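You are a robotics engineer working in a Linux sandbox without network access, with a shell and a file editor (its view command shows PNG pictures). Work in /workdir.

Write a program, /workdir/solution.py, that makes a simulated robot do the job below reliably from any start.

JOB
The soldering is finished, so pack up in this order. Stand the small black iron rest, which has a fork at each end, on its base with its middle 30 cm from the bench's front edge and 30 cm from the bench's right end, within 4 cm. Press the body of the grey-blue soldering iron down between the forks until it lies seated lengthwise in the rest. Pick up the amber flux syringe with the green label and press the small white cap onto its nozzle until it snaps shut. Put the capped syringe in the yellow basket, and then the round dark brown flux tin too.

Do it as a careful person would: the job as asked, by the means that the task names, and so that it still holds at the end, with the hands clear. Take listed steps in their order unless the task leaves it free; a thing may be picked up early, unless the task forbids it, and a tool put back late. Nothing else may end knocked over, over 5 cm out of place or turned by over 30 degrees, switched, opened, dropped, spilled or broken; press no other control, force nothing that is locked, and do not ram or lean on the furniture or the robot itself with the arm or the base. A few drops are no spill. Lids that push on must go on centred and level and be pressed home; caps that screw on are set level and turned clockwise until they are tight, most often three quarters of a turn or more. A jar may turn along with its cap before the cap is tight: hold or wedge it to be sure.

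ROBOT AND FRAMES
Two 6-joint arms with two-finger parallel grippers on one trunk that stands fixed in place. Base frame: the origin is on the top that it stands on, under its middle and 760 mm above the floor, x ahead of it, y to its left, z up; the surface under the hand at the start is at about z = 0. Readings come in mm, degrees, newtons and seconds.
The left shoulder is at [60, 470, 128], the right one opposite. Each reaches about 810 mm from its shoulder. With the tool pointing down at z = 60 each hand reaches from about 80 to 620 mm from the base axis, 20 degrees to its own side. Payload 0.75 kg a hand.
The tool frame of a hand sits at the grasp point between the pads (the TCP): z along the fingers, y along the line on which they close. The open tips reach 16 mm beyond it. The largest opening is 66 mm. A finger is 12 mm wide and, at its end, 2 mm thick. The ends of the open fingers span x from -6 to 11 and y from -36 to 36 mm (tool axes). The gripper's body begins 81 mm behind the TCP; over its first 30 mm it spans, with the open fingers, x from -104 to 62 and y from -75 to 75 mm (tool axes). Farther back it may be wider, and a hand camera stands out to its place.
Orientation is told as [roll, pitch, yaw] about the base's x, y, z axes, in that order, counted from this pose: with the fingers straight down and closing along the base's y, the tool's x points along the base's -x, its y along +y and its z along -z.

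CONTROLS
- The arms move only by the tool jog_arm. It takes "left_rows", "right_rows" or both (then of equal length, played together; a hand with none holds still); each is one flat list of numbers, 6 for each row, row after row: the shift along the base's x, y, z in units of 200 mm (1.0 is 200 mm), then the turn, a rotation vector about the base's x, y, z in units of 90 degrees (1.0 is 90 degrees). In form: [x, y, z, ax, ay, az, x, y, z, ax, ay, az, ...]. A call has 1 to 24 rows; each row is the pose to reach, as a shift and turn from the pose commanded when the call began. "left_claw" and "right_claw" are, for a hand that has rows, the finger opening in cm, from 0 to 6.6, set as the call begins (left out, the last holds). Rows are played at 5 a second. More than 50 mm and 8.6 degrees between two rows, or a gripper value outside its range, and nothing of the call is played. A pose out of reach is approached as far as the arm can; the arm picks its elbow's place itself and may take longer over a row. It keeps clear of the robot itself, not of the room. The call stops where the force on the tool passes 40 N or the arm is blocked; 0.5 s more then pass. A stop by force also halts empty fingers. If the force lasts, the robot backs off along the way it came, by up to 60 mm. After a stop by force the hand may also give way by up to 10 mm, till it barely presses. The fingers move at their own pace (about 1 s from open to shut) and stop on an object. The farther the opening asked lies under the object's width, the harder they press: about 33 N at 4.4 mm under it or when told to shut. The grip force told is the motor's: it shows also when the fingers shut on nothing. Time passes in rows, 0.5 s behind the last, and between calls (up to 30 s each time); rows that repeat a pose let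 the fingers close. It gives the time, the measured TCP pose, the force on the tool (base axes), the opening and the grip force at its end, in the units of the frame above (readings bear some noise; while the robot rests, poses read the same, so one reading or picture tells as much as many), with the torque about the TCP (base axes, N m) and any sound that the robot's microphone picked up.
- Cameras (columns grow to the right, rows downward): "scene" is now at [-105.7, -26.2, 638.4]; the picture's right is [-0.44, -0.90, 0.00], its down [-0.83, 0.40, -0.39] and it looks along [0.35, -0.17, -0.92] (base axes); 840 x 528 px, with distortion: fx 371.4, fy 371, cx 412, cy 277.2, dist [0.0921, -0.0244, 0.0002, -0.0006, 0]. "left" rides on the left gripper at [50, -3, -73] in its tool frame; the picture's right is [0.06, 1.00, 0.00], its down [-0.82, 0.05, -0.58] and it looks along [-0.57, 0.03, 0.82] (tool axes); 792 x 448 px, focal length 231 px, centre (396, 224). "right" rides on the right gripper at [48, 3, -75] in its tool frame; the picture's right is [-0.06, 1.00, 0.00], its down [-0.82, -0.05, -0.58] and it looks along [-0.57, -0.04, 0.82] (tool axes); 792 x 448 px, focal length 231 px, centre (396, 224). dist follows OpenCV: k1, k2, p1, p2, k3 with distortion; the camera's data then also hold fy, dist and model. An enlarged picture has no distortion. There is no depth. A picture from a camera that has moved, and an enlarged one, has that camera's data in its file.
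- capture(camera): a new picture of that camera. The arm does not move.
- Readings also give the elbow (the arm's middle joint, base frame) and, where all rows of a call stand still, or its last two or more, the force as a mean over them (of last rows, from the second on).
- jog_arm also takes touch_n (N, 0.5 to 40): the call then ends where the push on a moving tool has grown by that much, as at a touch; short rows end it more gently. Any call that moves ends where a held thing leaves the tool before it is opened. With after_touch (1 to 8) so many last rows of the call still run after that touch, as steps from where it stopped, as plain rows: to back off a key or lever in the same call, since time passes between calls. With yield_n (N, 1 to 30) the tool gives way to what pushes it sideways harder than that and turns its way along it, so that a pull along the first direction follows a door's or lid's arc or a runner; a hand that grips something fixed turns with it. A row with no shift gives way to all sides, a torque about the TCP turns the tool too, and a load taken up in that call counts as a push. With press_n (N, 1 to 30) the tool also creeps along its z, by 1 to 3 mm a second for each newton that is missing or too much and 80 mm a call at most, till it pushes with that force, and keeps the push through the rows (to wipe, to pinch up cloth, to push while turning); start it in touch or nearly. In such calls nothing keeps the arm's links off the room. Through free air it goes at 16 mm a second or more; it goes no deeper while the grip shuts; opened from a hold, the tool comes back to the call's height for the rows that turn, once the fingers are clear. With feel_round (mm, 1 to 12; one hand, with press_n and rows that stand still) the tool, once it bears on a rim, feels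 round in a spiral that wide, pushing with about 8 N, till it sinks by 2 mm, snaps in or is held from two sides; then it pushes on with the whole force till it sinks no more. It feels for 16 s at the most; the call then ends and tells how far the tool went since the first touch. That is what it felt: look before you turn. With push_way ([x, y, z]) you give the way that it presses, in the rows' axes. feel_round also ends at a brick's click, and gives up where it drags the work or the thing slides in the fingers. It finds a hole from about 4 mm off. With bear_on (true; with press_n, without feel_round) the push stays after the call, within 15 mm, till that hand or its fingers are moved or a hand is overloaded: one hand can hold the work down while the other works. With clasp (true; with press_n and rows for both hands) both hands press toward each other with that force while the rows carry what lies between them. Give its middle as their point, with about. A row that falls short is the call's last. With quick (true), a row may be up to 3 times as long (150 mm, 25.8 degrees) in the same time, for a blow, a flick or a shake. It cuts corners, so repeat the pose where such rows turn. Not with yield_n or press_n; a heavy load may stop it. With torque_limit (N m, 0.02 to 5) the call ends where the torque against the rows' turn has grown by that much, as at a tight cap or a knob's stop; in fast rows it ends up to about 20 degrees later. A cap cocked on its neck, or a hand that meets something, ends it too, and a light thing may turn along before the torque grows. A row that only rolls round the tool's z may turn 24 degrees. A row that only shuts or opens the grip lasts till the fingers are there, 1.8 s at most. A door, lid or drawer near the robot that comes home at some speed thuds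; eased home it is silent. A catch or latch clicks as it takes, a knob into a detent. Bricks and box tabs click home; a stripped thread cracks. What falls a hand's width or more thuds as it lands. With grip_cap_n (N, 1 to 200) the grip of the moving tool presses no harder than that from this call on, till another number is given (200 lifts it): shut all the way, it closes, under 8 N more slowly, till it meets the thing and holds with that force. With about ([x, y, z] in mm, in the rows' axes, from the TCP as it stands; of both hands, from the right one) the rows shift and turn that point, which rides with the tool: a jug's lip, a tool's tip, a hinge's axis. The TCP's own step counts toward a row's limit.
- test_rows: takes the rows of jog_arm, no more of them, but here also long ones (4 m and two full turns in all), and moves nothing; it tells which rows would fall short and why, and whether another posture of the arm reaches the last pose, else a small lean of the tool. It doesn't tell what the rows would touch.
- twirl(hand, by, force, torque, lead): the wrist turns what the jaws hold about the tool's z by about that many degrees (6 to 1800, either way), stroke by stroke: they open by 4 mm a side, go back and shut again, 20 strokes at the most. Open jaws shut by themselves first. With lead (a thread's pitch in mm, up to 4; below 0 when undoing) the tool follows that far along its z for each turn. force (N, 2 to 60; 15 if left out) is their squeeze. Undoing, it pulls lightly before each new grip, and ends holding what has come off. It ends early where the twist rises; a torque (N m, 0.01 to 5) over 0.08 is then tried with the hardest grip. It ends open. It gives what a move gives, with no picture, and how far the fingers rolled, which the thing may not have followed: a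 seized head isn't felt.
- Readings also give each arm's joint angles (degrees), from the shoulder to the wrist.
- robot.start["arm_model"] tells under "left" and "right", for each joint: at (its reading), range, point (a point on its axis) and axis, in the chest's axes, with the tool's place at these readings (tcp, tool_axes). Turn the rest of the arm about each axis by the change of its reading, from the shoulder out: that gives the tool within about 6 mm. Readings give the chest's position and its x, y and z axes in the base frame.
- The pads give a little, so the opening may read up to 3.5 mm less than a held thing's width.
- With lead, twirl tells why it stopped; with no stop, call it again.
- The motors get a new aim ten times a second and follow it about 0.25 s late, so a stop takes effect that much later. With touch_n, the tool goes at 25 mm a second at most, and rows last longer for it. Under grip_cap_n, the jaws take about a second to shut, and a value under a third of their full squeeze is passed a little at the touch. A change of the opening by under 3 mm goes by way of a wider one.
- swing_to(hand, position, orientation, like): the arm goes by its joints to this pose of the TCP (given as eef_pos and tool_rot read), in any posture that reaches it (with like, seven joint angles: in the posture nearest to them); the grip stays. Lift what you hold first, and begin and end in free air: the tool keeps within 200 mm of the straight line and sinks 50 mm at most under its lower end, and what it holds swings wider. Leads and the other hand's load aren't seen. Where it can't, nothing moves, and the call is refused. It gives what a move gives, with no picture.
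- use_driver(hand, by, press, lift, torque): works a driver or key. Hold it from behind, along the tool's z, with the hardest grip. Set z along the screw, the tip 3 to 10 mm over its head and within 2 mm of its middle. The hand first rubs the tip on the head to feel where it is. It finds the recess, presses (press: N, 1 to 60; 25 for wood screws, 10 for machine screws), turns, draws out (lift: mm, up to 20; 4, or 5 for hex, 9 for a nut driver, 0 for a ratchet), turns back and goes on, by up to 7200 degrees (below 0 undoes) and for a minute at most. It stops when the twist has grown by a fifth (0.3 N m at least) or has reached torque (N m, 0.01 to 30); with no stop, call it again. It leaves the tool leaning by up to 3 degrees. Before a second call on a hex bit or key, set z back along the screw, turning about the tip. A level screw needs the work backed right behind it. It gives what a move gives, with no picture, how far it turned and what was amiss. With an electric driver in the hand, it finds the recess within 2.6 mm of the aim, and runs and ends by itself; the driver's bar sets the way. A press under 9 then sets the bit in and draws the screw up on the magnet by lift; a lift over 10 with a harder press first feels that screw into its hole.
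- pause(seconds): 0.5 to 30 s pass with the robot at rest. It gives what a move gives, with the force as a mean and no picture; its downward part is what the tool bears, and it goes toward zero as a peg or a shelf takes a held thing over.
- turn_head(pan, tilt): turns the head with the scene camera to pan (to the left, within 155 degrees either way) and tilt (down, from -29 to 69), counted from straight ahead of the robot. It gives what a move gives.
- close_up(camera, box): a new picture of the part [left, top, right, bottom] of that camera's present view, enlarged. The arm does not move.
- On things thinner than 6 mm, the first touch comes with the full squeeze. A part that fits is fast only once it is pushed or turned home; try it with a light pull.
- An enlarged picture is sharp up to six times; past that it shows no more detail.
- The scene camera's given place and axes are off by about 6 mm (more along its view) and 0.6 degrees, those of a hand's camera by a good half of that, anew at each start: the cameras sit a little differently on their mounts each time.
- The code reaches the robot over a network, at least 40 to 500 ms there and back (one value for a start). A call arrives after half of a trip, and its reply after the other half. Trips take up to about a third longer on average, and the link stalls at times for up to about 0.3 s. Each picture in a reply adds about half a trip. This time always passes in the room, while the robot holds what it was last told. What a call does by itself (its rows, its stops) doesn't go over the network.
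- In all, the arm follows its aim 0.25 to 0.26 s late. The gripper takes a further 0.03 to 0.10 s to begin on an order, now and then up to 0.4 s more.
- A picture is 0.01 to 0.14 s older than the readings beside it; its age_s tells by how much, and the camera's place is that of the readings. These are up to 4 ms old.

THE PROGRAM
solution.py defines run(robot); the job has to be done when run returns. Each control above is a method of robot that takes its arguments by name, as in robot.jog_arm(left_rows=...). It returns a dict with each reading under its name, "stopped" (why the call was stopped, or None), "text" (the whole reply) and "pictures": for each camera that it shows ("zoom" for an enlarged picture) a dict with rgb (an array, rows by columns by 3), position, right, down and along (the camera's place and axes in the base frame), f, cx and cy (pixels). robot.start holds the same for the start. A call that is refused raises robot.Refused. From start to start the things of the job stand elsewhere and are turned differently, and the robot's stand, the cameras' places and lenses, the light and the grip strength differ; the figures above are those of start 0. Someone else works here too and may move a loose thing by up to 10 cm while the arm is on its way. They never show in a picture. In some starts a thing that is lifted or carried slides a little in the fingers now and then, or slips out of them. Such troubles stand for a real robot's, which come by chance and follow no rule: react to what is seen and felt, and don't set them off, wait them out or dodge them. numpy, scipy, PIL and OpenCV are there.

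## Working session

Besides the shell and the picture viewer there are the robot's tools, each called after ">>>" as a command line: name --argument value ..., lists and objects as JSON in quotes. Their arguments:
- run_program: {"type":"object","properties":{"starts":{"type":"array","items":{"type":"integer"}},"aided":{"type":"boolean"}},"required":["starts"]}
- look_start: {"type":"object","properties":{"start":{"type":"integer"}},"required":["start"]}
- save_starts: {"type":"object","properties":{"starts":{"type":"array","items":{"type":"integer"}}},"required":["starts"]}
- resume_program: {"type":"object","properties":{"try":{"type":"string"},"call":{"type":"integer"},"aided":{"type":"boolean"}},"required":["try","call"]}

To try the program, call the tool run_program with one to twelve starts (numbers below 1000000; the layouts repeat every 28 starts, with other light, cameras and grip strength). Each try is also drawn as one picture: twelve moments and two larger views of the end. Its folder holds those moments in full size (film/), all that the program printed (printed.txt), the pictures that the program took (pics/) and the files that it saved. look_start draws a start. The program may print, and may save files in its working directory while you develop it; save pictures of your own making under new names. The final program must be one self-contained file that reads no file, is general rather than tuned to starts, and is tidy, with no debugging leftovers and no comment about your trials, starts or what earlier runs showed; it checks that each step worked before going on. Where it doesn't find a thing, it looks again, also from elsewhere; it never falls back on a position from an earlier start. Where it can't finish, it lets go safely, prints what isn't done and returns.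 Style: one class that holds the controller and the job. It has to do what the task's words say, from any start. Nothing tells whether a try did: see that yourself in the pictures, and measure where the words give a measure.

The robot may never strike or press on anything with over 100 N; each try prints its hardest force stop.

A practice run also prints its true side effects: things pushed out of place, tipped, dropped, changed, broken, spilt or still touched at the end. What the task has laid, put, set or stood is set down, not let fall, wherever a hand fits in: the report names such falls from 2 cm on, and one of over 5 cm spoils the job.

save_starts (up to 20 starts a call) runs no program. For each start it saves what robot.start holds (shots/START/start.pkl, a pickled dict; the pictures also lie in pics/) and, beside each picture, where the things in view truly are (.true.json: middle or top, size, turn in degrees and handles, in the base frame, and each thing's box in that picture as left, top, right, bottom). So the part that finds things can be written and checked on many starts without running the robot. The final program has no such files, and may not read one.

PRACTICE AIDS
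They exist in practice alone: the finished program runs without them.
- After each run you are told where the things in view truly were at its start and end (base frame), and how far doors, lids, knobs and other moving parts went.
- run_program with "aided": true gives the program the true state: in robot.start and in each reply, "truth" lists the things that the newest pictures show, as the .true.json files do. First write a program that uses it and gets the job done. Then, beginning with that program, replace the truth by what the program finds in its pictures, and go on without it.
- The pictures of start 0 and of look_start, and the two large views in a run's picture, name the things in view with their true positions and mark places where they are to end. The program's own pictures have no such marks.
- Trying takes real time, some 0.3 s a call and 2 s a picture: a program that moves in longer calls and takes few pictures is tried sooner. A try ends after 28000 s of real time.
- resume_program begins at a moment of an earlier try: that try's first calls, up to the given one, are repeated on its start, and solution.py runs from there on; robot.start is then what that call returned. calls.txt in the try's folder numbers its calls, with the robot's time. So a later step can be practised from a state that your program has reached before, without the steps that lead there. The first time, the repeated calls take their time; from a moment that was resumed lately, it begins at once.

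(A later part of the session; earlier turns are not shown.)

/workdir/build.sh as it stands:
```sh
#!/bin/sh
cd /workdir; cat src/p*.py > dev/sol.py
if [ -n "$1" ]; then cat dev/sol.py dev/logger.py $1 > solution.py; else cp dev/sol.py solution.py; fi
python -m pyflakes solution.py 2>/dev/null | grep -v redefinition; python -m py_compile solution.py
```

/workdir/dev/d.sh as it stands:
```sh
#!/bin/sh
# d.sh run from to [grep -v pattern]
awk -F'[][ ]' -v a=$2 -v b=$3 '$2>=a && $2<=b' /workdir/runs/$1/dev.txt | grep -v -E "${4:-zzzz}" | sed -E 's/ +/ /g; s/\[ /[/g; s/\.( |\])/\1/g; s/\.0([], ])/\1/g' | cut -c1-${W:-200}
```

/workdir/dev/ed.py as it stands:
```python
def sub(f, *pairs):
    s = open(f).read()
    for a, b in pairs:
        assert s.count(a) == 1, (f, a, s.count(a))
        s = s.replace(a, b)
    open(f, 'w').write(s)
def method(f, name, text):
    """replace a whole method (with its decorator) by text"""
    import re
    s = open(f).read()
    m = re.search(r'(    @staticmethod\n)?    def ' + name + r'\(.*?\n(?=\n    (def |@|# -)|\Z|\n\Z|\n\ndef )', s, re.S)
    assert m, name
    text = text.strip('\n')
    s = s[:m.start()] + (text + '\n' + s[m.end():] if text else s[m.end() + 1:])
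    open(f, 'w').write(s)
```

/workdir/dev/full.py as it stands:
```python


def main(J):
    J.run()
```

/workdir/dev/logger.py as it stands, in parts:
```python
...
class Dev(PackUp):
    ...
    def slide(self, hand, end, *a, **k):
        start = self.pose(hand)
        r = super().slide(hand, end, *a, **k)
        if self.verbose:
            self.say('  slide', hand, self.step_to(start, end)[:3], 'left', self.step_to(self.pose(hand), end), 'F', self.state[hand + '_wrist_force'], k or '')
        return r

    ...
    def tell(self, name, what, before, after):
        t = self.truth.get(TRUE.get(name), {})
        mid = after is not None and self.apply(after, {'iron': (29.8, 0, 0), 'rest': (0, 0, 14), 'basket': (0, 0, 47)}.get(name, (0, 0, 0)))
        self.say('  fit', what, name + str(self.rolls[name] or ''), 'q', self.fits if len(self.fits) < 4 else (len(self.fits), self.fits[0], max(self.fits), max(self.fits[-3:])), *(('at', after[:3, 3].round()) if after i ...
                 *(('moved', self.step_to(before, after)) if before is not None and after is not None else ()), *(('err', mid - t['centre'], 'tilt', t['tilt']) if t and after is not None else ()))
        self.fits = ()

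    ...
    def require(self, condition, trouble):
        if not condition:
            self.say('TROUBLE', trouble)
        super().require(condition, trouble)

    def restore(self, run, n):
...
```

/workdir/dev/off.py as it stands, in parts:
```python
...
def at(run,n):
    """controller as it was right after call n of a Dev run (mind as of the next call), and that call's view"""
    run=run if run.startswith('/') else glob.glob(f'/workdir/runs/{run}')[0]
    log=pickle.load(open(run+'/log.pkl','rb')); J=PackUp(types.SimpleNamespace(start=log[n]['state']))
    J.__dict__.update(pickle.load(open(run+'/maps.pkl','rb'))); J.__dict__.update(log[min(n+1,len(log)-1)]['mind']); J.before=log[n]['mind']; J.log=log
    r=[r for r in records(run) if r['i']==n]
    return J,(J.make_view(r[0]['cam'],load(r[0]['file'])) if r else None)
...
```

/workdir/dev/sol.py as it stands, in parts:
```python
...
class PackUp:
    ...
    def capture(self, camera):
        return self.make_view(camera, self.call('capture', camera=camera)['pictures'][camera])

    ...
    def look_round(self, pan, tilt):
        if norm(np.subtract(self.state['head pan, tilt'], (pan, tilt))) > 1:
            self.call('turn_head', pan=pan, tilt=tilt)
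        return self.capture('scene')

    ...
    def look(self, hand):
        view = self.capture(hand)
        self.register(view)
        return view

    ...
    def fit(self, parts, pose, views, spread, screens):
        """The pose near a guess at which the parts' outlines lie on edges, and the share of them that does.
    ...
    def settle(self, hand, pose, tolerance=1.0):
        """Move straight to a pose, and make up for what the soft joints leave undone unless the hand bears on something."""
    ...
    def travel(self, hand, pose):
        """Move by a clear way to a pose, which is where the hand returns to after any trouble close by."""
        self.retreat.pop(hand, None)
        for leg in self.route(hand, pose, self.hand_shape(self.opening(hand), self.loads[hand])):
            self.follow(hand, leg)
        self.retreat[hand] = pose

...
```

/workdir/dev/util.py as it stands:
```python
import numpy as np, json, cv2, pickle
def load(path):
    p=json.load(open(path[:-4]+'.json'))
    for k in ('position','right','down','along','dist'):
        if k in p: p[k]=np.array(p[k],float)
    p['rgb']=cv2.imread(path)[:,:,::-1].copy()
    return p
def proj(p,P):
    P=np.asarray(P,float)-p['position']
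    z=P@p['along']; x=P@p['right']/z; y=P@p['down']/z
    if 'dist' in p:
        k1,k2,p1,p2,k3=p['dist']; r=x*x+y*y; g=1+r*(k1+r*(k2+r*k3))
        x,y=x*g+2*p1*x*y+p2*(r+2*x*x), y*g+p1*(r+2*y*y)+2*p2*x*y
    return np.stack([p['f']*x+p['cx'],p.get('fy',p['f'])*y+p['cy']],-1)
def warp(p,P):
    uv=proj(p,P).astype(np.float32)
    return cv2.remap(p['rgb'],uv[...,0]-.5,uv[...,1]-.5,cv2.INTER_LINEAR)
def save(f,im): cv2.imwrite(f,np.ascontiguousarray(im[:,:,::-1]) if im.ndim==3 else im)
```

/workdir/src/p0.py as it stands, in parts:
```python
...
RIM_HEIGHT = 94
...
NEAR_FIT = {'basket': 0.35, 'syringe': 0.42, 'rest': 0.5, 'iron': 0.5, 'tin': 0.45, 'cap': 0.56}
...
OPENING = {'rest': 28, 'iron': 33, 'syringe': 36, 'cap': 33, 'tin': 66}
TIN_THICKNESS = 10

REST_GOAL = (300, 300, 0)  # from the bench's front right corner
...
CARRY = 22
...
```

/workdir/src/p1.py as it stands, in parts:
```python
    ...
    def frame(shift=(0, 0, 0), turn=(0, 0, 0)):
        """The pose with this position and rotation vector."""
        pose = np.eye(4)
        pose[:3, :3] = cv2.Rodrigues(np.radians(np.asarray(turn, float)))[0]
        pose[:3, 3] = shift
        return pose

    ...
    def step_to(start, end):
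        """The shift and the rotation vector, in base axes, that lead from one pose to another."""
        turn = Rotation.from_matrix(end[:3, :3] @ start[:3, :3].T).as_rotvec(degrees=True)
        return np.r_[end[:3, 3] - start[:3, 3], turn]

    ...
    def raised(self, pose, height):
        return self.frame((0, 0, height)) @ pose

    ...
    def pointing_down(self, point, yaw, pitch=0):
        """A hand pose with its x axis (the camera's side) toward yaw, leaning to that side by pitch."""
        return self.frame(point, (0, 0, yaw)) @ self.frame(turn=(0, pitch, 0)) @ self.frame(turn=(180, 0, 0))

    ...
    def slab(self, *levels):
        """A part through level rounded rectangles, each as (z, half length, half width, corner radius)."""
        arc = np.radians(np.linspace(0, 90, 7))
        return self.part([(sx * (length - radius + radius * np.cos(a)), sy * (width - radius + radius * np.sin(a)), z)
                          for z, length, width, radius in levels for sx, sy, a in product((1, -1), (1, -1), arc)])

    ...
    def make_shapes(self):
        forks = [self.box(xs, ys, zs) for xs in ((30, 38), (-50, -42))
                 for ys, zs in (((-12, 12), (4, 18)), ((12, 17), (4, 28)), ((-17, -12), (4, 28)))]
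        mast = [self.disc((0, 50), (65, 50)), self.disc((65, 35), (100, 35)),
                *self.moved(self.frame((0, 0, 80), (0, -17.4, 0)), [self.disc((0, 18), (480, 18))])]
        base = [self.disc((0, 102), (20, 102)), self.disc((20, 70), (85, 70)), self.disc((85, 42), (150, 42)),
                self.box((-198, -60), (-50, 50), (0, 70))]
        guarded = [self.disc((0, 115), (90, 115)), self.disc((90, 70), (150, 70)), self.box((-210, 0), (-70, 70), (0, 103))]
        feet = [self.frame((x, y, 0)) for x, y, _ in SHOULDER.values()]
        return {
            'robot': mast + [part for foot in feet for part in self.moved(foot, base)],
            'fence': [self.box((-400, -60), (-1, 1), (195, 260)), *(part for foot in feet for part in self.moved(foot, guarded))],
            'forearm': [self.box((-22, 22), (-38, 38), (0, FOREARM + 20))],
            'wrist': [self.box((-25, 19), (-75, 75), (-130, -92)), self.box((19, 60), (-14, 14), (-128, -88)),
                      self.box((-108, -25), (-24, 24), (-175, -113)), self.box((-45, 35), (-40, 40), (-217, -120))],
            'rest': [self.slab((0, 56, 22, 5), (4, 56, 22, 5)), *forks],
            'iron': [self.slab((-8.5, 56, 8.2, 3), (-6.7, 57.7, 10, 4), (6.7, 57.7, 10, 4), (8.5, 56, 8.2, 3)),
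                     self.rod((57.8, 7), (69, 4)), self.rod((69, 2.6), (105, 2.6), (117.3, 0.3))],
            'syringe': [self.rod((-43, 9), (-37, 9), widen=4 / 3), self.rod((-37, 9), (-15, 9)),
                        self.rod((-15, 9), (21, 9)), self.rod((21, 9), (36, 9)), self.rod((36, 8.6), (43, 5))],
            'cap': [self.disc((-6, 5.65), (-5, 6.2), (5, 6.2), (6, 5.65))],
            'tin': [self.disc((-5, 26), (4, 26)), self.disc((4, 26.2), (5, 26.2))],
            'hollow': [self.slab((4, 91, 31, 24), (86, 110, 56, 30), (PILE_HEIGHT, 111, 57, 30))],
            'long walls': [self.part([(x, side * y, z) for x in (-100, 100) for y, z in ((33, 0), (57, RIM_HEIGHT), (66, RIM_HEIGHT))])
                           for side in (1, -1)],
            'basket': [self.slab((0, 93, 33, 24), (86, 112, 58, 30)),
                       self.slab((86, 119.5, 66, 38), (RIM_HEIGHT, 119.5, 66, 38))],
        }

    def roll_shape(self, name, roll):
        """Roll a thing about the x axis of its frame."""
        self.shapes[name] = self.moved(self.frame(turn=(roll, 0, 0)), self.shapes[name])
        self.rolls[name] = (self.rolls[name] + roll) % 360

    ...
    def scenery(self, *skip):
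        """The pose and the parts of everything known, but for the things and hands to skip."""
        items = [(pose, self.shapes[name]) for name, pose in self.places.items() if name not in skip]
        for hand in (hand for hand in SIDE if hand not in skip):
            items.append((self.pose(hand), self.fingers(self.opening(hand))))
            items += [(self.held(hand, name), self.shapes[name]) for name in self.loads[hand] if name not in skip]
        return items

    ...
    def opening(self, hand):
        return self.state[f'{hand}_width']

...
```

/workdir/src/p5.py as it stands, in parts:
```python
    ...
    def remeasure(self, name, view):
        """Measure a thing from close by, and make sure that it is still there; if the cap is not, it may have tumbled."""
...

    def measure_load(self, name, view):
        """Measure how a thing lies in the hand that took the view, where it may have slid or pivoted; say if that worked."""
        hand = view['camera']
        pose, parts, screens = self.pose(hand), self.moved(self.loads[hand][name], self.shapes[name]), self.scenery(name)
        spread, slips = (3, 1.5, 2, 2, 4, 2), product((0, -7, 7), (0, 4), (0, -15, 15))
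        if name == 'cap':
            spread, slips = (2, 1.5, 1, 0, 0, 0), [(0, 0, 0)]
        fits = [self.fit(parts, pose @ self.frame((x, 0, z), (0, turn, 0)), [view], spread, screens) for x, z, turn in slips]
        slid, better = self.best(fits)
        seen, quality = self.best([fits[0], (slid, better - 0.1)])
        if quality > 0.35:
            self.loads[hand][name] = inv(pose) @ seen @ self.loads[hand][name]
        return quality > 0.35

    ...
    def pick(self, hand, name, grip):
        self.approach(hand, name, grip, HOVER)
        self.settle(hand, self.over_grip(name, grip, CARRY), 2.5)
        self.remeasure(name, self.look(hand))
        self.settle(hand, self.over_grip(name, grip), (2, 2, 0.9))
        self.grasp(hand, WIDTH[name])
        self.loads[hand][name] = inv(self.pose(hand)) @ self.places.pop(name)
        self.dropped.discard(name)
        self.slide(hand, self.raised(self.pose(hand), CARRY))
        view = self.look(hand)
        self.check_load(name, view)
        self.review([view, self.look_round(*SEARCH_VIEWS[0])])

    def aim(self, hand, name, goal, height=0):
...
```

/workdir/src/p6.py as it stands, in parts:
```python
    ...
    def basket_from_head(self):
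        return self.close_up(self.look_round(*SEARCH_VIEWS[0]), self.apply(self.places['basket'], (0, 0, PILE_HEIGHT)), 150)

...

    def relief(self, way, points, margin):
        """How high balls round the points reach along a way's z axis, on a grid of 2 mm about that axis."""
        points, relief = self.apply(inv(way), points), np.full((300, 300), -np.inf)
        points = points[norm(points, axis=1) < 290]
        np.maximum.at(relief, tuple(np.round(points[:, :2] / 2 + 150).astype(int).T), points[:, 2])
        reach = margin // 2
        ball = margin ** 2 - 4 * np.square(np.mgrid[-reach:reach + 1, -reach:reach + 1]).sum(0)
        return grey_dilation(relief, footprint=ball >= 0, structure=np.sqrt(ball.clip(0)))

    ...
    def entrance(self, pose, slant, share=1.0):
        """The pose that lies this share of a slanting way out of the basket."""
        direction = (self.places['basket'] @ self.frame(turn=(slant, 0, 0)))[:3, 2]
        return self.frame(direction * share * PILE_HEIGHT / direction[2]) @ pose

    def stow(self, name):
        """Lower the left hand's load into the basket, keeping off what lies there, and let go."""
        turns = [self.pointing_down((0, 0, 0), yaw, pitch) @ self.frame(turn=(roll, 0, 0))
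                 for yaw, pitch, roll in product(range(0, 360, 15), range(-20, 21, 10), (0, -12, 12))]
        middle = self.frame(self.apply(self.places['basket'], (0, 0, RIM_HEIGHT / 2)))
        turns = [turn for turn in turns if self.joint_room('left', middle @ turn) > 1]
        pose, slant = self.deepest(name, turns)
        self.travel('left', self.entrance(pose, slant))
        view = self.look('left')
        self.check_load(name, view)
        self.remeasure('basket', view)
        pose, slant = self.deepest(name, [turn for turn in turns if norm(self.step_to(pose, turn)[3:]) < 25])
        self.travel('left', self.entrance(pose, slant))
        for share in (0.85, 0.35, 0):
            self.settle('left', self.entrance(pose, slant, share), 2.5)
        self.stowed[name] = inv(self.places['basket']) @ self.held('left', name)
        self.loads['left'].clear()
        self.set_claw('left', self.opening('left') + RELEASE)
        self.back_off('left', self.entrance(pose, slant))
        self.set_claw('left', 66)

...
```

View /workdir/pics/a.jpg

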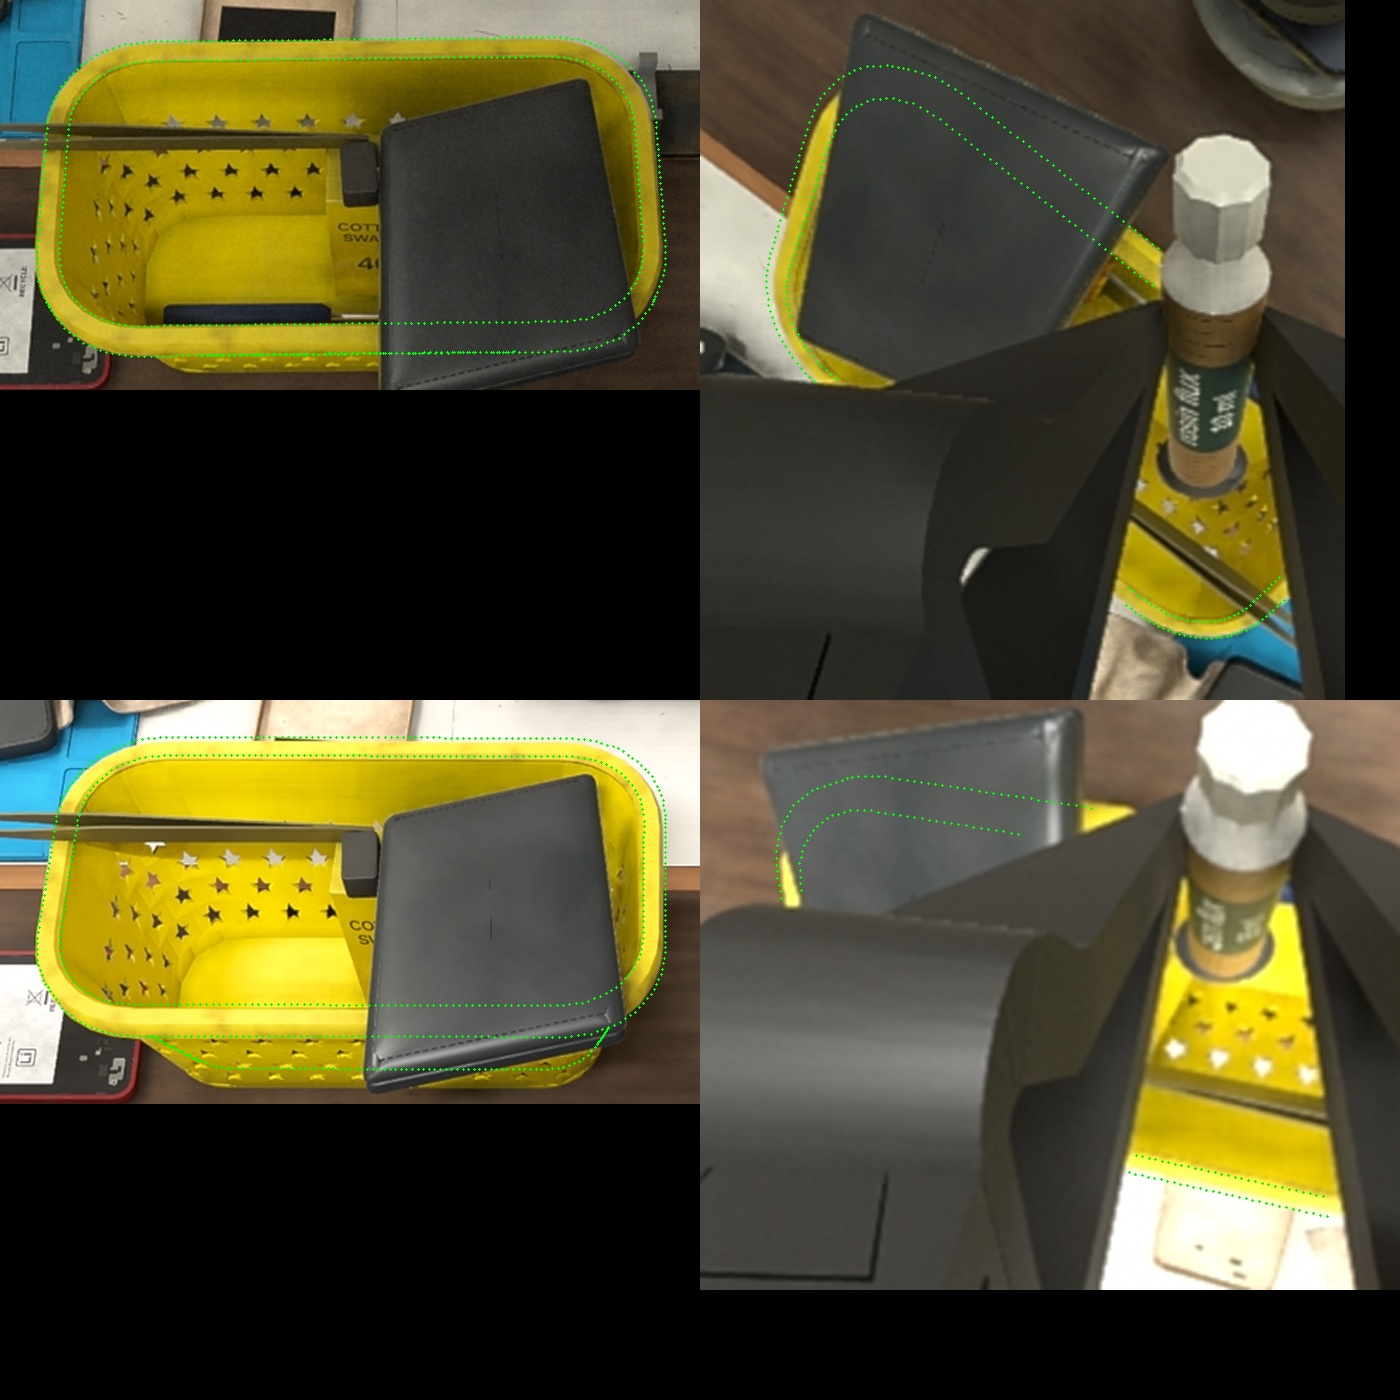

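```bash
cd /workdir && cat > dev/t73.py <<'E'
from off import *
J,_=at('029_start89',332)
D=pickle.load(open('dev/basket.pkl','rb'))
for d in D: d['view']['rgb']=d['view']['rgb'].astype(np.float32); d['T']=J.frame((*d['true'],0),(0,0,-90))
H=[d for d in D if d['view']['camera']=='scene']; H=[d for i,d in enumerate(H) if i==0 or H[i-1]['s']!=d['s']]
H=[d for d in H if d['s'] in (89,95,94,86,73,76,84,33)]
def shape(p):
    bl,bw,br,rl,rw,rr,il,iw,ir,rz=p
    return [J.slab((0,bl,bw,br),(rz,112,58,30)),J.slab((93.9,il,iw,ir),(94,il,iw,ir)),J.slab((rz,rl,rw,rr),(94,rl,rw,rr))]
def score(p):
    S=shape(p); J.random=np.random.default_rng(0)
    return np.mean([J.fit(S,d['T'],[d['view']],(1,1,0,0,0,0.3),d['screens'])[1] for d in H])
p=np.array([100,42,24,119.5,66,34,111,57,27,86.]); step=np.array([3,2,4,1,.7,2,1,1,3,2]); b=score(p); t=time.time()
for it in range(3):
    for k in range(len(p)):
        for sg in (1,-1):
            while True:
                q=p.copy(); q[k]+=sg*step[k]; s=score(q) if q[9]<93 else 0
                if s>b+0.001: p,b=q,s
                else: break
    print(p,b,time.time()-t,flush=True); step=step*0.6
E
timeout 550 python dev/t73.py
```

```text
[100.   40.   32.  116.5  65.3  38.  111.   57.   33.   84. ] 0.5933146625757217 32.53668832778931
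[ 98.2  40.   32.  116.5  65.3  36.8 111.   57.   31.2  85.2] 0.6053994670510292 57.93618965148926
[ 98.2   40.    32.   116.14  65.3   36.8  111.    56.64  31.2   84.48] 0.6148780286312103 79.73174285888672
```

```bash
cd /workdir && cat > dev/t74.py <<'E'
from off import *
J,_=at('029_start89',332)
D=pickle.load(open('dev/basket.pkl','rb'))
for d in D: d['view']['rgb']=d['view']['rgb'].astype(np.float32); d['T']=J.frame((*d['true'],0),(0,0,-90))
def shape(p,inner=True):
    bl,bw,br,rl,rw,rr,il,iw,ir,rz=p
    return [J.slab((0,bl,bw,br),(rz,112,58,30))]+[J.slab((93.9,il,iw,ir),(94,il,iw,ir))]*inner+[J.slab((rz,rl,rw,rr),(94,rl,rw,rr))]
M={'old':J.shapes['basket'],'new':shape((98,40,32,116.5,65.3,37,111,56.7,31,85)),'new109':shape((98,40,32,116.5,65.3,37,108.5,56.7,29,85)),'noinner':shape((98,40,32,116.5,65.3,37,111,56.7,31,85),False)}
rng=np.random.default_rng(1)
for cam in ('scene','left'):
  for k,S in M.items():
    E=[]
    for d in D:
        if d['view']['camera']!=cam: continue
        g=J.frame((*rng.normal(0,2.5 if cam=='scene' else 1.2,2),0))@d['T']@J.frame(turn=(0,0,rng.normal(0,1 if cam=='scene' else .3)))
        T,q=J.fit(S,g,[d['view']],(3,3,0,0,0,3) if cam=='scene' else (3,3,1,.3,.3,3),d['screens'])
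        E.append([*J.step_to(d['T'],T)[[0,1,2,5]],q])
    E=np.array(E); print(cam,k,'mean',E.mean(0),'sd',E.std(0),'max',abs(E).max(0),'minq',E[:,4].min().round(2))
E
timeout 550 python dev/t74.py
```

```text
scene old mean [-1.38  0.15  0.   -0.39  0.54] sd [1.28 1.11 0.   0.33 0.02] max [7.78 2.09 0.   1.21 0.58] minq 0.47
scene new mean [-0.66 -0.23  0.   -0.13  0.63] sd [0.8  1.09 0.   0.09 0.02] max [2.2  2.26 0.   0.27 0.67] minq 0.56
scene new109 mean [-0.63  0.8   0.   -0.07  0.6 ] sd [0.8  1.51 0.   0.1  0.02] max [2.04 3.23 0.   0.26 0.64] minq 0.53
scene noinner mean [-0.62  0.85  0.   -0.12  0.59] sd [0.82 1.67 0.   0.1  0.02] max [2.1  3.64 0.   0.36 0.63] minq 0.52
left old mean [-0.57 -0.12 -0.76  0.46  0.6 ] sd [1.27 1.15 0.75 0.87 0.12] max [4.72 2.7  2.19 3.44 0.93] minq 0.45
left new mean [-1.64 -0.43  0.76  0.14  0.5 ] sd [1.13 1.39 0.87 0.67 0.13] max [3.87 4.11 2.11 1.76 0.81] minq 0.35
left new109 mean [-1.53  0.15  0.93  0.36  0.51] sd [1.29 1.74 1.11 0.88 0.12] max [3.87 4.83 2.61 3.44 0.83] minq 0.37
left noinner mean [-1.84 -0.3   0.81  0.38  0.58] sd [2.07 2.19 1.43 1.05 0.13] max [10.89  7.13  3.29  3.07  0.92] minq 0.42
```

```bash
cd /workdir && cat > dev/t75.py <<'E'
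from off import *
J,_=at('029_start89',332)
D=pickle.load(open('dev/basket.pkl','rb'))
for d in D: d['view']['rgb']=d['view']['rgb'].astype(np.float32); d['T']=J.frame((*d['true'],0),(0,0,-90))
S=[J.slab((0,98,40,32),(85,112,58,30)),J.slab((93.9,111,57,31),(94,111,57,31)),J.slab((85,117,65.7,37),(94,117,65.7,37))]
rng=np.random.default_rng(1); Q=[];F=[]
for s in sorted({d['s'] for d in D}):
    H=[d for d in D if d['s']==s and d['view']['camera']=='scene'][0]; T,q=J.fit(S,H['T'],[H['view']],(3,3,0,0,0,3),H['screens'])
    out=[J.step_to(H['T'],T)[:2].round(1)]
    for d in [d for d in D if d['s']==s and d['view']['camera']=='left']:
        U,q=J.fit(S,T,[d['view']],(3,3,1,.3,.3,.5),d['screens']); out+=[J.step_to(T,U)[:3].round(1),round(q,2)]; Q.append([*J.step_to(T,U)[:3],q])
        a=rng.uniform(0,6.3); r=rng.uniform(25,100)
        F.append(J.fit(S,J.frame((r*np.cos(a),r*np.sin(a),0))@T,[d['view']],(3,3,1,.3,.3,.5),d['screens'])[1])
    print(s,*out)
Q=np.array(Q);print(Q.mean(0),Q.std(0),Q.min(0),np.sort(F)[-12:])
E
timeout 550 python dev/t75.py
```

```text
33 [-1.1 -2.3] [-1.   0.1  0.2] 0.43 [-0.6  2.   1.3] 0.4
39 [-1.7  0.4] [-1.4 -2.1  0.5] 0.35 [-2.2 -1.4  1.9] 0.45
48 [-1.1  1.8] [-0.8 -2.7 -0. ] 0.43 [ 0.2 -0.2  2.4] 0.41
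60 [-1.9  1.2] [-1.5 -0.4  1.1] 0.4 [-0.7 -0.2  0.7] 0.47
64 [-1.4 -0.1] [-2.3 -2.   1.3] 0.46 [-0.4 -0.7 -0.2] 0.78
71 [-1.3  0.3] [-1.1 -3.3  0.4] 0.38 [-0.8 -2.2 -0.4] 0.46
73 [-0.9  0.3] [-2.   1.1  0.5] 0.41 [-1.8 -0.6  0.9] 0.62
75 [-1.3  0.3] [-0.2  0.4 -0.9] 0.8
76 [-1.5  2. ] [-2.1 -0.5  0.8] 0.43 [-0.4 -2.6 -0.1] 0.68
77 [0.7 1.4] [-1.6 -2.7  0.2] 0.42 [-2.7 -0.2  1.4] 0.44
78 [-0.3  0.7] [-1.2 -0.3  0.6] 0.43 [-0.7 -0.7 -0.3] 0.66
79 [-1.9 -1.6] [-1.7  1.6  1.4] 0.46 [-0.9  0.2  0.6] 0.56
80 [-0.4 -0.1] [-0.6  0.6  0. ] 0.46 [-0.5  1.3 -0.4] 0.57
81 [-1.4  1.8] [-0.9 -1.7 -0.3] 0.48 [-1.5 -0.2  0.3] 0.71
83 [0.5 0.6] [-1.7  0.3  1. ] 0.44 [-1.3 -0.7  0.4] 0.77
84 [-1.6  1.4] [-0.3 -0.8  0.1] 0.42 [-1.7 -2.   0.2] 0.66
85 [0.6 1.4] [-1.  -3.2  0.2] 0.49 [ 1.6 -0.   0.5] 0.47
86 [-0.7  2.2] [-1.8 -3.3  0.7] 0.49 [ 0.6  0.2 -0.1] 0.48
87 [-0.3 -0.4] [ 0.4  1.4 -1.4] 0.71 [-0.6 -2.7  0.8] 0.49
88 [0.2 1.7] [-3.1 -1.7  1.8] 0.37 [-1.4 -2.3 -0.8] 0.51
89 [-0.4  0.1] [-1.5  1.6  0.5] 0.49
90 [0.  0.2] [ 0.  -1.2 -0.6] 0.73 [-0.1 -0.7  2. ] 0.46
91 [0.1 1.9] [-2.6  0.4  1.7] 0.39 [ 0.2 -0.5  2.4] 0.42
92 [0.1 0.6] [-2.  -2.1  1.3] 0.43 [-0.7 -2.3 -0.6] 0.68
93 [-0.1 -0. ] [-1.7 -0.   1. ] 0.41 [ 0.1  1.6 -1.2] 0.61
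94 [-1.6  2. ] [-1.3 -3.7 -0.2] 0.39 [-0.1 -3.  -1.2] 0.58
95 [-0.1  1.9] [-3.3 -1.3  2.1] 0.38 [-0.9 -2.8  1.3] 0.53
[-1.07 -0.9   0.49  0.51] [0.94 1.48 0.92 0.12] [-3.33 -3.74 -1.44  0.35] [0.32 0.34 0.36 0.39 0.4  0.4  0.4  0.42 0.46 0.47 0.53 0.57]
```

```bash
cd /workdir && cat > dev/x.py <<'E'
from ed import *
sub('src/p1.py', ("""            'basket': [self.slab((0, 93, 33, 24), (86, 112, 58, 30)),
                       self.slab((86, 119.5, 66, 38), (RIM_HEIGHT, 119.5, 66, 38))],
""", """            'basket': [self.slab((0, 98, 40, 32), (85, 112, 58, 30)),
                       self.slab((RIM_HEIGHT - 0.1, 111, 57, 31), (RIM_HEIGHT, 111, 57, 31)),
                       self.slab((85, 117, 66, 37), (RIM_HEIGHT, 117, 66, 37))],
"""))
sub('src/p5.py', ("""        self.slide(hand, self.raised(self.pose(hand), CARRY))
        view = self.look(hand)
""", """        self.slide(hand, self.raised(self.pose(hand), CARRY))
        if name == 'iron':
            self.roll_shape(name, 90 * (self.opening(hand) < IRON_HEIGHT + 0.7) - self.rolls[name])
        view = self.look(hand)
"""))
sub('src/p0.py', ("TIN_THICKNESS = 10\n", "IRON_HEIGHT = 17\nTIN_THICKNESS = 10\n"))
sub('src/p6.py', ("""        self.remeasure('basket', view)
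""", """        self.remeasure_basket([view, self.basket_from_head()])
"""), ("""        for share in (0.85, 0.35, 0):
            self.settle('left', self.entrance(pose, slant, share), 2.5)
""", """        for share in (0.85, 0.35, 0.1):
            self.settle('left', self.entrance(pose, slant, share), 2.5)
        self.slide('left', pose, 4)
"""), ("""    def relief(self""", """    def remeasure_basket(self, views):
        pose, quality = self.fit(self.shapes['basket'], self.places['basket'], views, (3, 3, 0, 0, 0, 1.5), self.scenery('basket'))
        self.require(quality > NEAR_FIT['basket'], 'the basket is not where it was')
        self.places['basket'] = pose

    def relief(self"""))
sub('dev/logger.py', ("    def measure_load(", """    def remeasure_basket(self, views):
        self.fits, before = (), self.places['basket']
        try:
            super().remeasure_basket(views)
        finally:
            self.tell('basket', 'place', before, self.places['basket'])

    def measure_load("""))
E
python dev/x.py; grep -n "walls = " src/p6.py; for s in 88 92 89; do echo == $s; grep -B2 -A1 "TROUBLE the load\|TROUBLE.*left the tool" runs/029_start$s/dev.txt | grep -v TEXT | sed -E 's/ +/ /g' | cut -c1-130;  done; grep -h "over nozzle" runs/029_start*/dev.txt | sed -E 's/ +/ /g; s/at \[[^]]*\]//' | cut -c1-120
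```

```text
189:        walls = np.vstack([self.skin(self.shapes['hollow']), self.skin(self.shapes['basket'])])
190:        walls = walls[(walls[:, 2] < 85) | (self.outside(self.shapes['hollow'][0], walls) > 0.1)]
191:        walls = self.apply(basket, np.vstack([walls, *(self.apply(pose, self.skin(self.shapes[thing])) for thing, pose in self.stowed.items())]))
== 88
[102 t168] slide left [ 0.7 1.6 -20.9] left [-1.4 -0.3 -0.4 -0.2 0.3 -0.3] F [1.0, -4.4, 5.7] 
[103 t170] claw left 0 -> 15.7 33.1 at [ 120. -142.2 4.2]
[104 t172] TROUBLE the load of the left hand has slipped
[105 t173] TROUBLE the right arm was stopped in row 3 (left hand): the held thing left the tool; the commanded pose is now the mea
[106 t175] claw left 25 -> 25.0 0.1 at [ 119.1 -141.9 26.4]
== 92
[45 t64] slide right [-0.5 0.6 0.9] left [ 0. 0.6 0.5 0.1 -0.1 0.2] F [-0.6, -0.6, -0.3] 
[46 t66] claw right 0 -> 7.6 33.0 at [ 331.8 -151.8 6.7]
[47 t68] TROUBLE the load of the right hand has slipped
[48 t70] claw right 15 -> 14.9 0.0 at [ 332.5 -151.2 29.6]
--
[121 t199] fit load iron q (18, 0.78, 0.79, 0.79) at [ 14. -269. 28.] moved [-0.8 0.1 0.2 -0.5 -0.6 0.1]
[123 t203] TROUBLE the right arm was stopped in row 6 (right hand): the held thing left the tool; the commanded pose is now the me
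[124 t205] claw right 27 -> 27.1 0.0 at [ 23.8 -273.8 47.1]
== 89
[67 t91] fit load rest q (18, 0.71, 0.73, 0.55) at [ 258. -145. 19.] moved [-0.3 0.5 -0.1 -0.1 0.3 0.1]
[71 t124] TROUBLE the right arm was stopped in row 23 (right hand): the held thing left the tool; the commanded pose is now the me
[72 t126] claw right 15 -> 14.9 0.1 at [ 100.7 -311.8 133.4]
--
[125 t225] fit load iron q (18, 0.86, 0.87, 0.86) at [-112. -360. 26.] moved [ 2.1 -1.1 -4.4 -2.1 -2.1 0.4]
[127 t236] TROUBLE the right arm was stopped in row 9 (right hand): the held thing left the tool; the commanded pose is now the me
[128 t237] claw right 27 -> 27.1 0.0 at [ -86.2 -352. 128.9]
[124 t239] fit over nozzle syringe q (0.68,)  moved [ 1.1 0.7 1.1 0.2 -0.3 -0. ]
[124 t239] fit over nozzle cap q (0.75, 0.77, 0.86)  moved [-0.9 -0.6 1.6 0. 0. 0. ]
[130 t238] fit over nozzle syringe q (0.69,)  moved [ 0.6 1. 0.1 0.3 -0.3 0. ]
[130 t238] fit over nozzle cap q (0.73, 0.75, 0.88)  moved [ 0.7 -0.4 -0.1 0. 0. 0. ]
[180 t343] fit over nozzle syringe q (0.68,)  moved [ 1. 0.8 2. -0.1 0.1 -0. ]
[180 t343] fit over nozzle cap q (0.75, 0.75, 0.82)  moved [-0.9 -0.4 1.8 0. 0. 0. ]
[129 t238] fit over nozzle syringe q (0.66,)  moved [ 1.9 1.1 2.6 -0.2 0.3 0. ]
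[129 t238] fit over nozzle cap q (0.76, 0.78, 0.86)  moved [ 0.1 -1.4 1.5 0. 0. 0. ]
[180 t322] fit over nozzle syringe90 q (0.69,)  moved [ 2.3 0.9 -1.4 2.3 -4. 0. ]
[180 t322] fit over nozzle cap q (0.72, 0.78, 0.87)  moved [ 0.8 -0.2 -0.3 0. 0. 0. ]
[316 t593] fit over nozzle syringe q (0.74,)  moved [ 0.8 1.2 1.3 0.1 -0.2 0. ]
[316 t593] fit over nozzle cap q (0.78, 0.79, 0.77)  moved [-0.7 -1. 2.2 0. 0. 0. ]
[127 t255] fit over nozzle syringe q (0.72,)  moved [ 2.3 0.9 2.4 -0.2 0.4 0. ]
[127 t255] fit over nozzle cap q (0.77, 0.82, 0.82)  moved [-1.4 0.3 -0.6 0. 0. 0. ]
[151 t287] fit over nozzle syringe q (0.68,)  moved [ 1.2 0.8 -0.1 0.6 -1.1 -0. ]
[151 t287] fit over nozzle cap q (0.76, 0.82, 0.87)  moved [-0.1 -1.2 2. 0. 0. 0. ]
[213 t367] fit over nozzle syringe q (0.64,)  moved [ 0.7 1.3 1.9 -0.1 0.1 -0. ]
[213 t367] fit over nozzle cap q (0.69, 0.72, 0.77)  moved [-0.1 -1. 1.5 0. 0. 0. ]
[128 t246] fit over nozzle syringe q (0.68,)  moved [ 4.5 2. 5.5 -1.4 2.5 -0. ]
[128 t246] fit over nozzle cap q (0.7, 0.72, 0.75)  moved [-1. -0.4 1. 0. 0. 0. ]
[129 t231] fit over nozzle syringe q (0.65,)  moved [ 0.4 0.5 0.5 0.4 -0.7 -0. ]
[129 t231] fit over nozzle cap q (0.74, 0.69, 0.82)  moved [-0. -0.2 2. 0. 0. 0. ]
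[149 t260] fit over nozzle syringe q (0.68,)  moved [ 2.1 0.8 1.7 -0.2 0.3 -0. ]
[149 t260] fit over nozzle cap q (0.76, 0.77, 0.83)  moved [ 0.1 -0.5 1.8 0. 0. 0. ]
```

```bash
cd /workdir && ls -d runs/026* ; W=140 dev/d.sh 026_start75 0 999 | head -30; grep -n "tin" runs/025_start75/dev.txt | sed -E 's/ +/ /g' | cut -c1-140 | head -8; ls dev/*.py | grep -v "/t[0-9]" | tr '\n' ' '
```

```text
runs/026_start79
5:[21 t10] fit spot True tin q (4, 0.75, 0.89, 0.89) at [ 2. -106. 5.]
107:[155 t312] TROUBLE the tin is not where it was
108:[155 t312] fit place tin q (43, 0.08, 0.46, 0.43) at [ 2. -106. 5.] moved [0. 0. 0. 0. 0. 0.]
115:[172 t343] fit confirm False tin q (0.01,)
124:[189 t380] TROUBLE the tin cannot be found
138:[221 t439] TROUBLE the tin cannot be found
152:[253 t497] TROUBLE the tin cannot be found
161:[279 t535] fit spot False tin q (4, 0.17, 0.17, 0.17)
dev/armfit.py dev/base.py dev/cal.py dev/drop.py dev/drop2.py dev/drop3.py dev/e1.py dev/e2.py dev/e20.py dev/e3.py dev/e4.py dev/ed.py dev/fric.py dev/full.py dev/ld.py dev/logger.py dev/mock.py dev/off.py dev/reg0.py dev/reg1.py dev/slides.py dev/sol.py dev/util.py dev/v.py dev/x.py awk: fatal: cannot open file `/workdir/runs/026_start75/dev.txt' for reading: No such file or directory
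```

```bash
cd /workdir && grep -n "heard" runs/025_start75/dev.txt | cut -c1-200; cat > dev/e21.py <<'E'


def main(J):
    J.restore('025_start75', 155)
    def tin():
        return [(t['centre'], t['tilt']) for t in J.log[-1]['truth'] or [] if 'tin' in t['name'].split()]
    for head in ((0, 69), (-100, 69), (-150, 69), (150, 69), (100, 69), (0, 35), (-70, 30), (70, 30)):
        J.look_round(*head)
        print(head, tin())
    for point, yaw, pitch in (((20, -130, 60), -90, 25), ((110, -60, 60), -30, 25), ((-40, -170, 80), -90, 30), ((-30, -200, 100), 0, 20)):
        try:
            J.travel('right', J.pointing_down(point, yaw, pitch))
            J.capture('right')
            print(point, tin())
        except Exception as e:
            print(e)
E
./build.sh dev/e21.py
```

```text
87:[131 t231] jog_arm TEXT ['the right tool went since the first touch: [0.6, 1.2, -5.6]', 'heard: snap', 'stopped in row 6 (right hand): it sank and bears again, or is held from two sides; the comman
```

>>> resume_program --try "025_start75" --call 155 --aided true

```text
start 75: the program ran to its end; ended at 347 s after 23 calls; force stops 0; side effects: none; picture: runs/030_start75/film.png
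truly, at the start (base frame, mm): soldering iron rest middle [302.0, -125.0, 14.0], turned 67.0 degrees; repair bench top [294.0, 118.0, 0.0], turned -90.0 degrees; cordless soldering iron middle [110.0, -303.0, 9.0], turned -90.0 degrees; iron rest top [304.0, -119.0, 18.0], turned 67.0 degrees; flux syringe middle [121.0, -166.0, 9.0], turned -81.0 degrees; yellow basket middle [274.0, 120.0, 47.0], turned -90.0 degrees; burnt flux tin middle [2.0, -105.0, 5.0], turned 147.0 degrees; yellow tester screwdriver middle [408.0, 471.0, 9.0], turned 40.0 degrees; charging board middle [280.0, -370.0, 3.0], turned -90.0 degrees; green precision screwdriver middle [475.0, 421.0, 10.0], turned -6.0 degrees; power bank button middle [364.0, -395.0, 19.0], slid to -0.0 (shut 0.0, open 2.0); blue rear housing middle [426.0, 590.0, 10.0], turned 48.0 degrees; black SIM tray middle [461.0, 480.0, 3.0], turned 118.0 degrees; yellow precision screwdriver middle [471.0, 465.0, 10.0], turned -156.0 degrees; long tweezers middle [294.0, 196.0, 98.0], turned -92.0 degrees; red opened phone middle [260.0, 300.0, 4.0], turned 0.0 degrees
truly, at the end (base frame, mm): repair bench top [294.0, 118.0, 0.0], turned -90.0 degrees; yellow basket middle [274.0, 120.0, 47.0], turned -90.0 degrees; red opened phone middle [260.0, 300.0, 4.0], turned 0.0 degrees; long tweezers middle [294.0, 196.0, 98.0], turned -92.0 degrees; yellow tester screwdriver middle [408.0, 471.0, 9.0], turned 40.0 degrees; blue pry tool middle [255.0, 144.0, 9.0], turned -90.0 degrees; swab carton middle [282.0, 110.0, 49.0], turned -92.0 degrees; green precision screwdriver middle [475.0, 421.0, 10.0], turned -6.0 degrees; dark grey phone middle [470.0, 334.0, 9.0], turned 13.0 degrees; thin grey flex strip middle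 [470.0, 400.0, 3.0], turned -16.0 degrees; black SIM tray middle [461.0, 480.0, 3.0], turned 118.0 degrees; glue carton middle [280.0, 69.0, 49.0], turned -86.0 degrees; yellow precision screwdriver middle [471.0, 465.0, 10.0], turned -156.0 degrees; beige rag middle [499.0, 274.0, 10.0], its own corners [[413.0, 309.0, 3.0], [449.0, 197.0, 2.0], [574.0, 245.0, 6.0], [552.0, 347.0, 8.0]], 73% lying open; amber tape roll middle [253.0, 68.0, 30.0], turned -88.0 degrees; black sensor piece middle [510.0, 398.0, 3.0], turned 36.0 degrees
truly, parts that move: power bank button slides from 0 (shut) to 2 (open) mm: -0 at the start, -0 to -0 on the way, -0 at the end; soldering iron power button slides from 0 (shut) to 2 (open) mm: -0 at the start, -0 to -0 on the way, -0 at the end; hot plate dial turns from -50 (shut) to 50 (open) degrees: -50 at the start, -50 to -50 on the way, -50 at the end; charger power button slides from 0 (shut) to 2 (open) mm: -0 at the start, -0 to -0 on the way, -0 at the end; charger lid turns from 0 (shut) to 105 (open) degrees: -0 at the start, -0 to -0 on the way, -0 at the end
(0, 69) []
(-100, 69) []
(-150, 69) []
(150, 69) []
(100, 69) []
(0, 35) []
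(-70, 30) []
(70, 30) []
(20, -130, 60) []
(110, -60, 60) []
(-40, -170, 80) []
(-30, -200, 100) []
```

```bash
cd /workdir && python - <<'E'
import cv2,glob,numpy as np
F=sorted(glob.glob('runs/030_start75/pics/*_right.png'))[-4:]+sorted(glob.glob('runs/030_start75/pics/*_scene.png'))[-7:-5]
ims=[cv2.resize(cv2.imread(f),(700,400)) for f in F]
cv2.imwrite('pics/a.jpg',np.vstack([np.hstack(ims[i:i+2]) for i in (0,2,4)]))
E
```

```text
(no output)
```

View /workdir/pics/a.jpg

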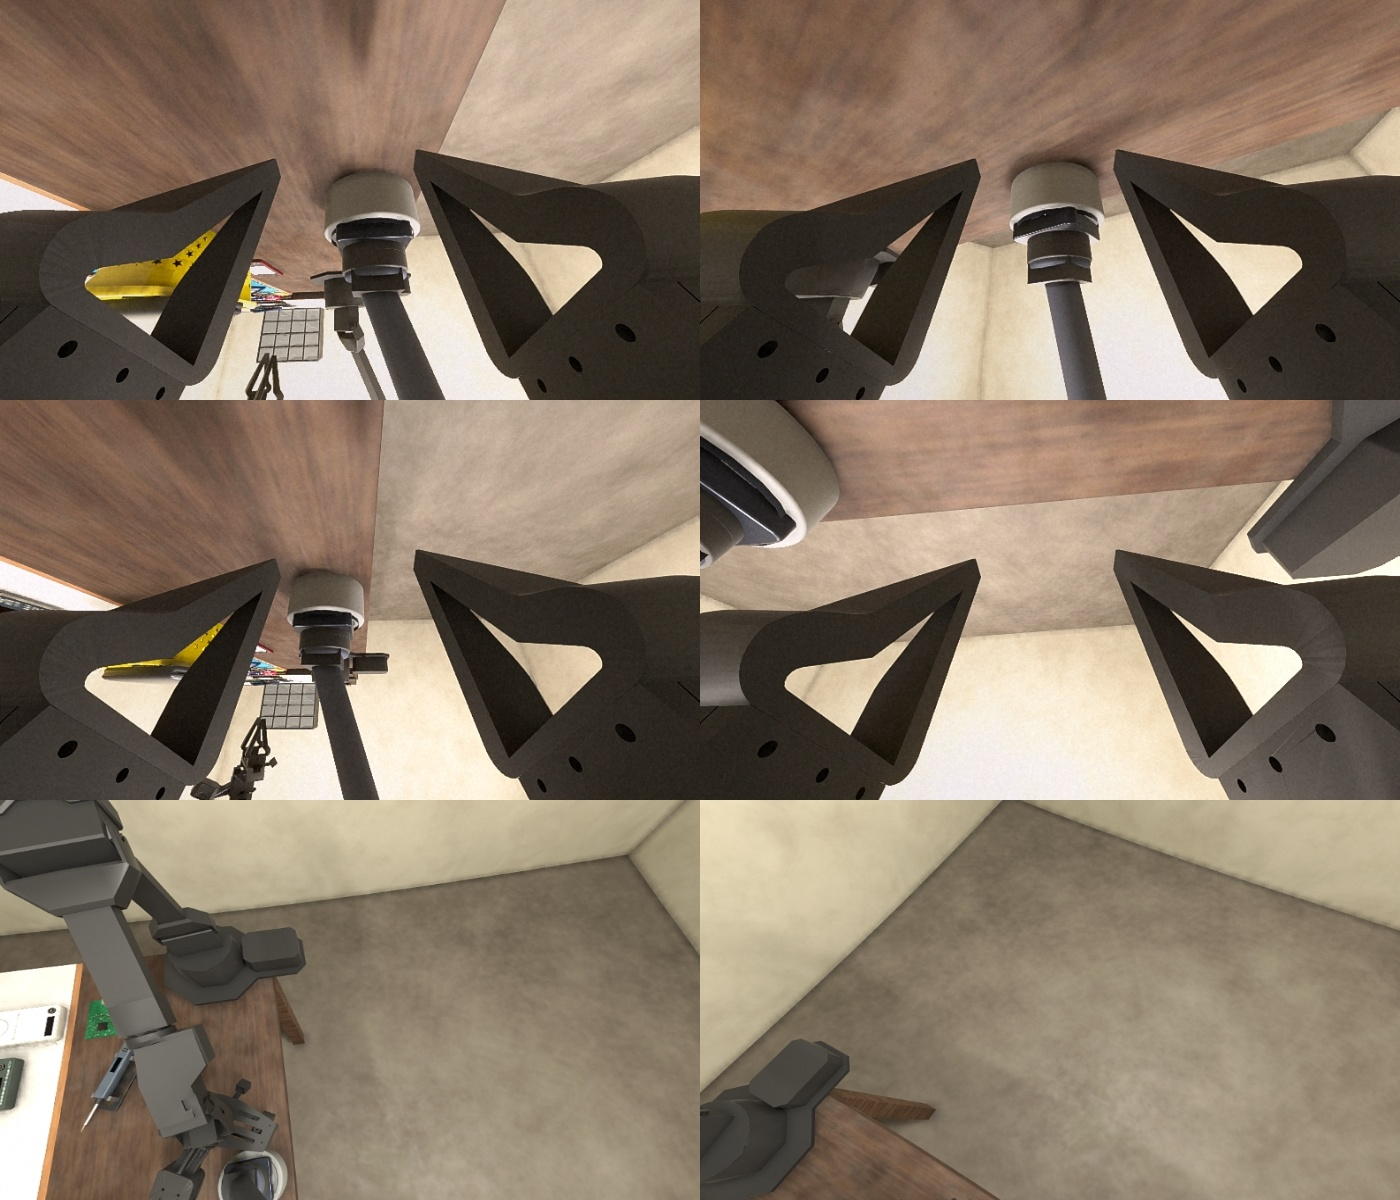

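```bash
cd /workdir && ./build.sh dev/full.py
```

```text
(no output)
```

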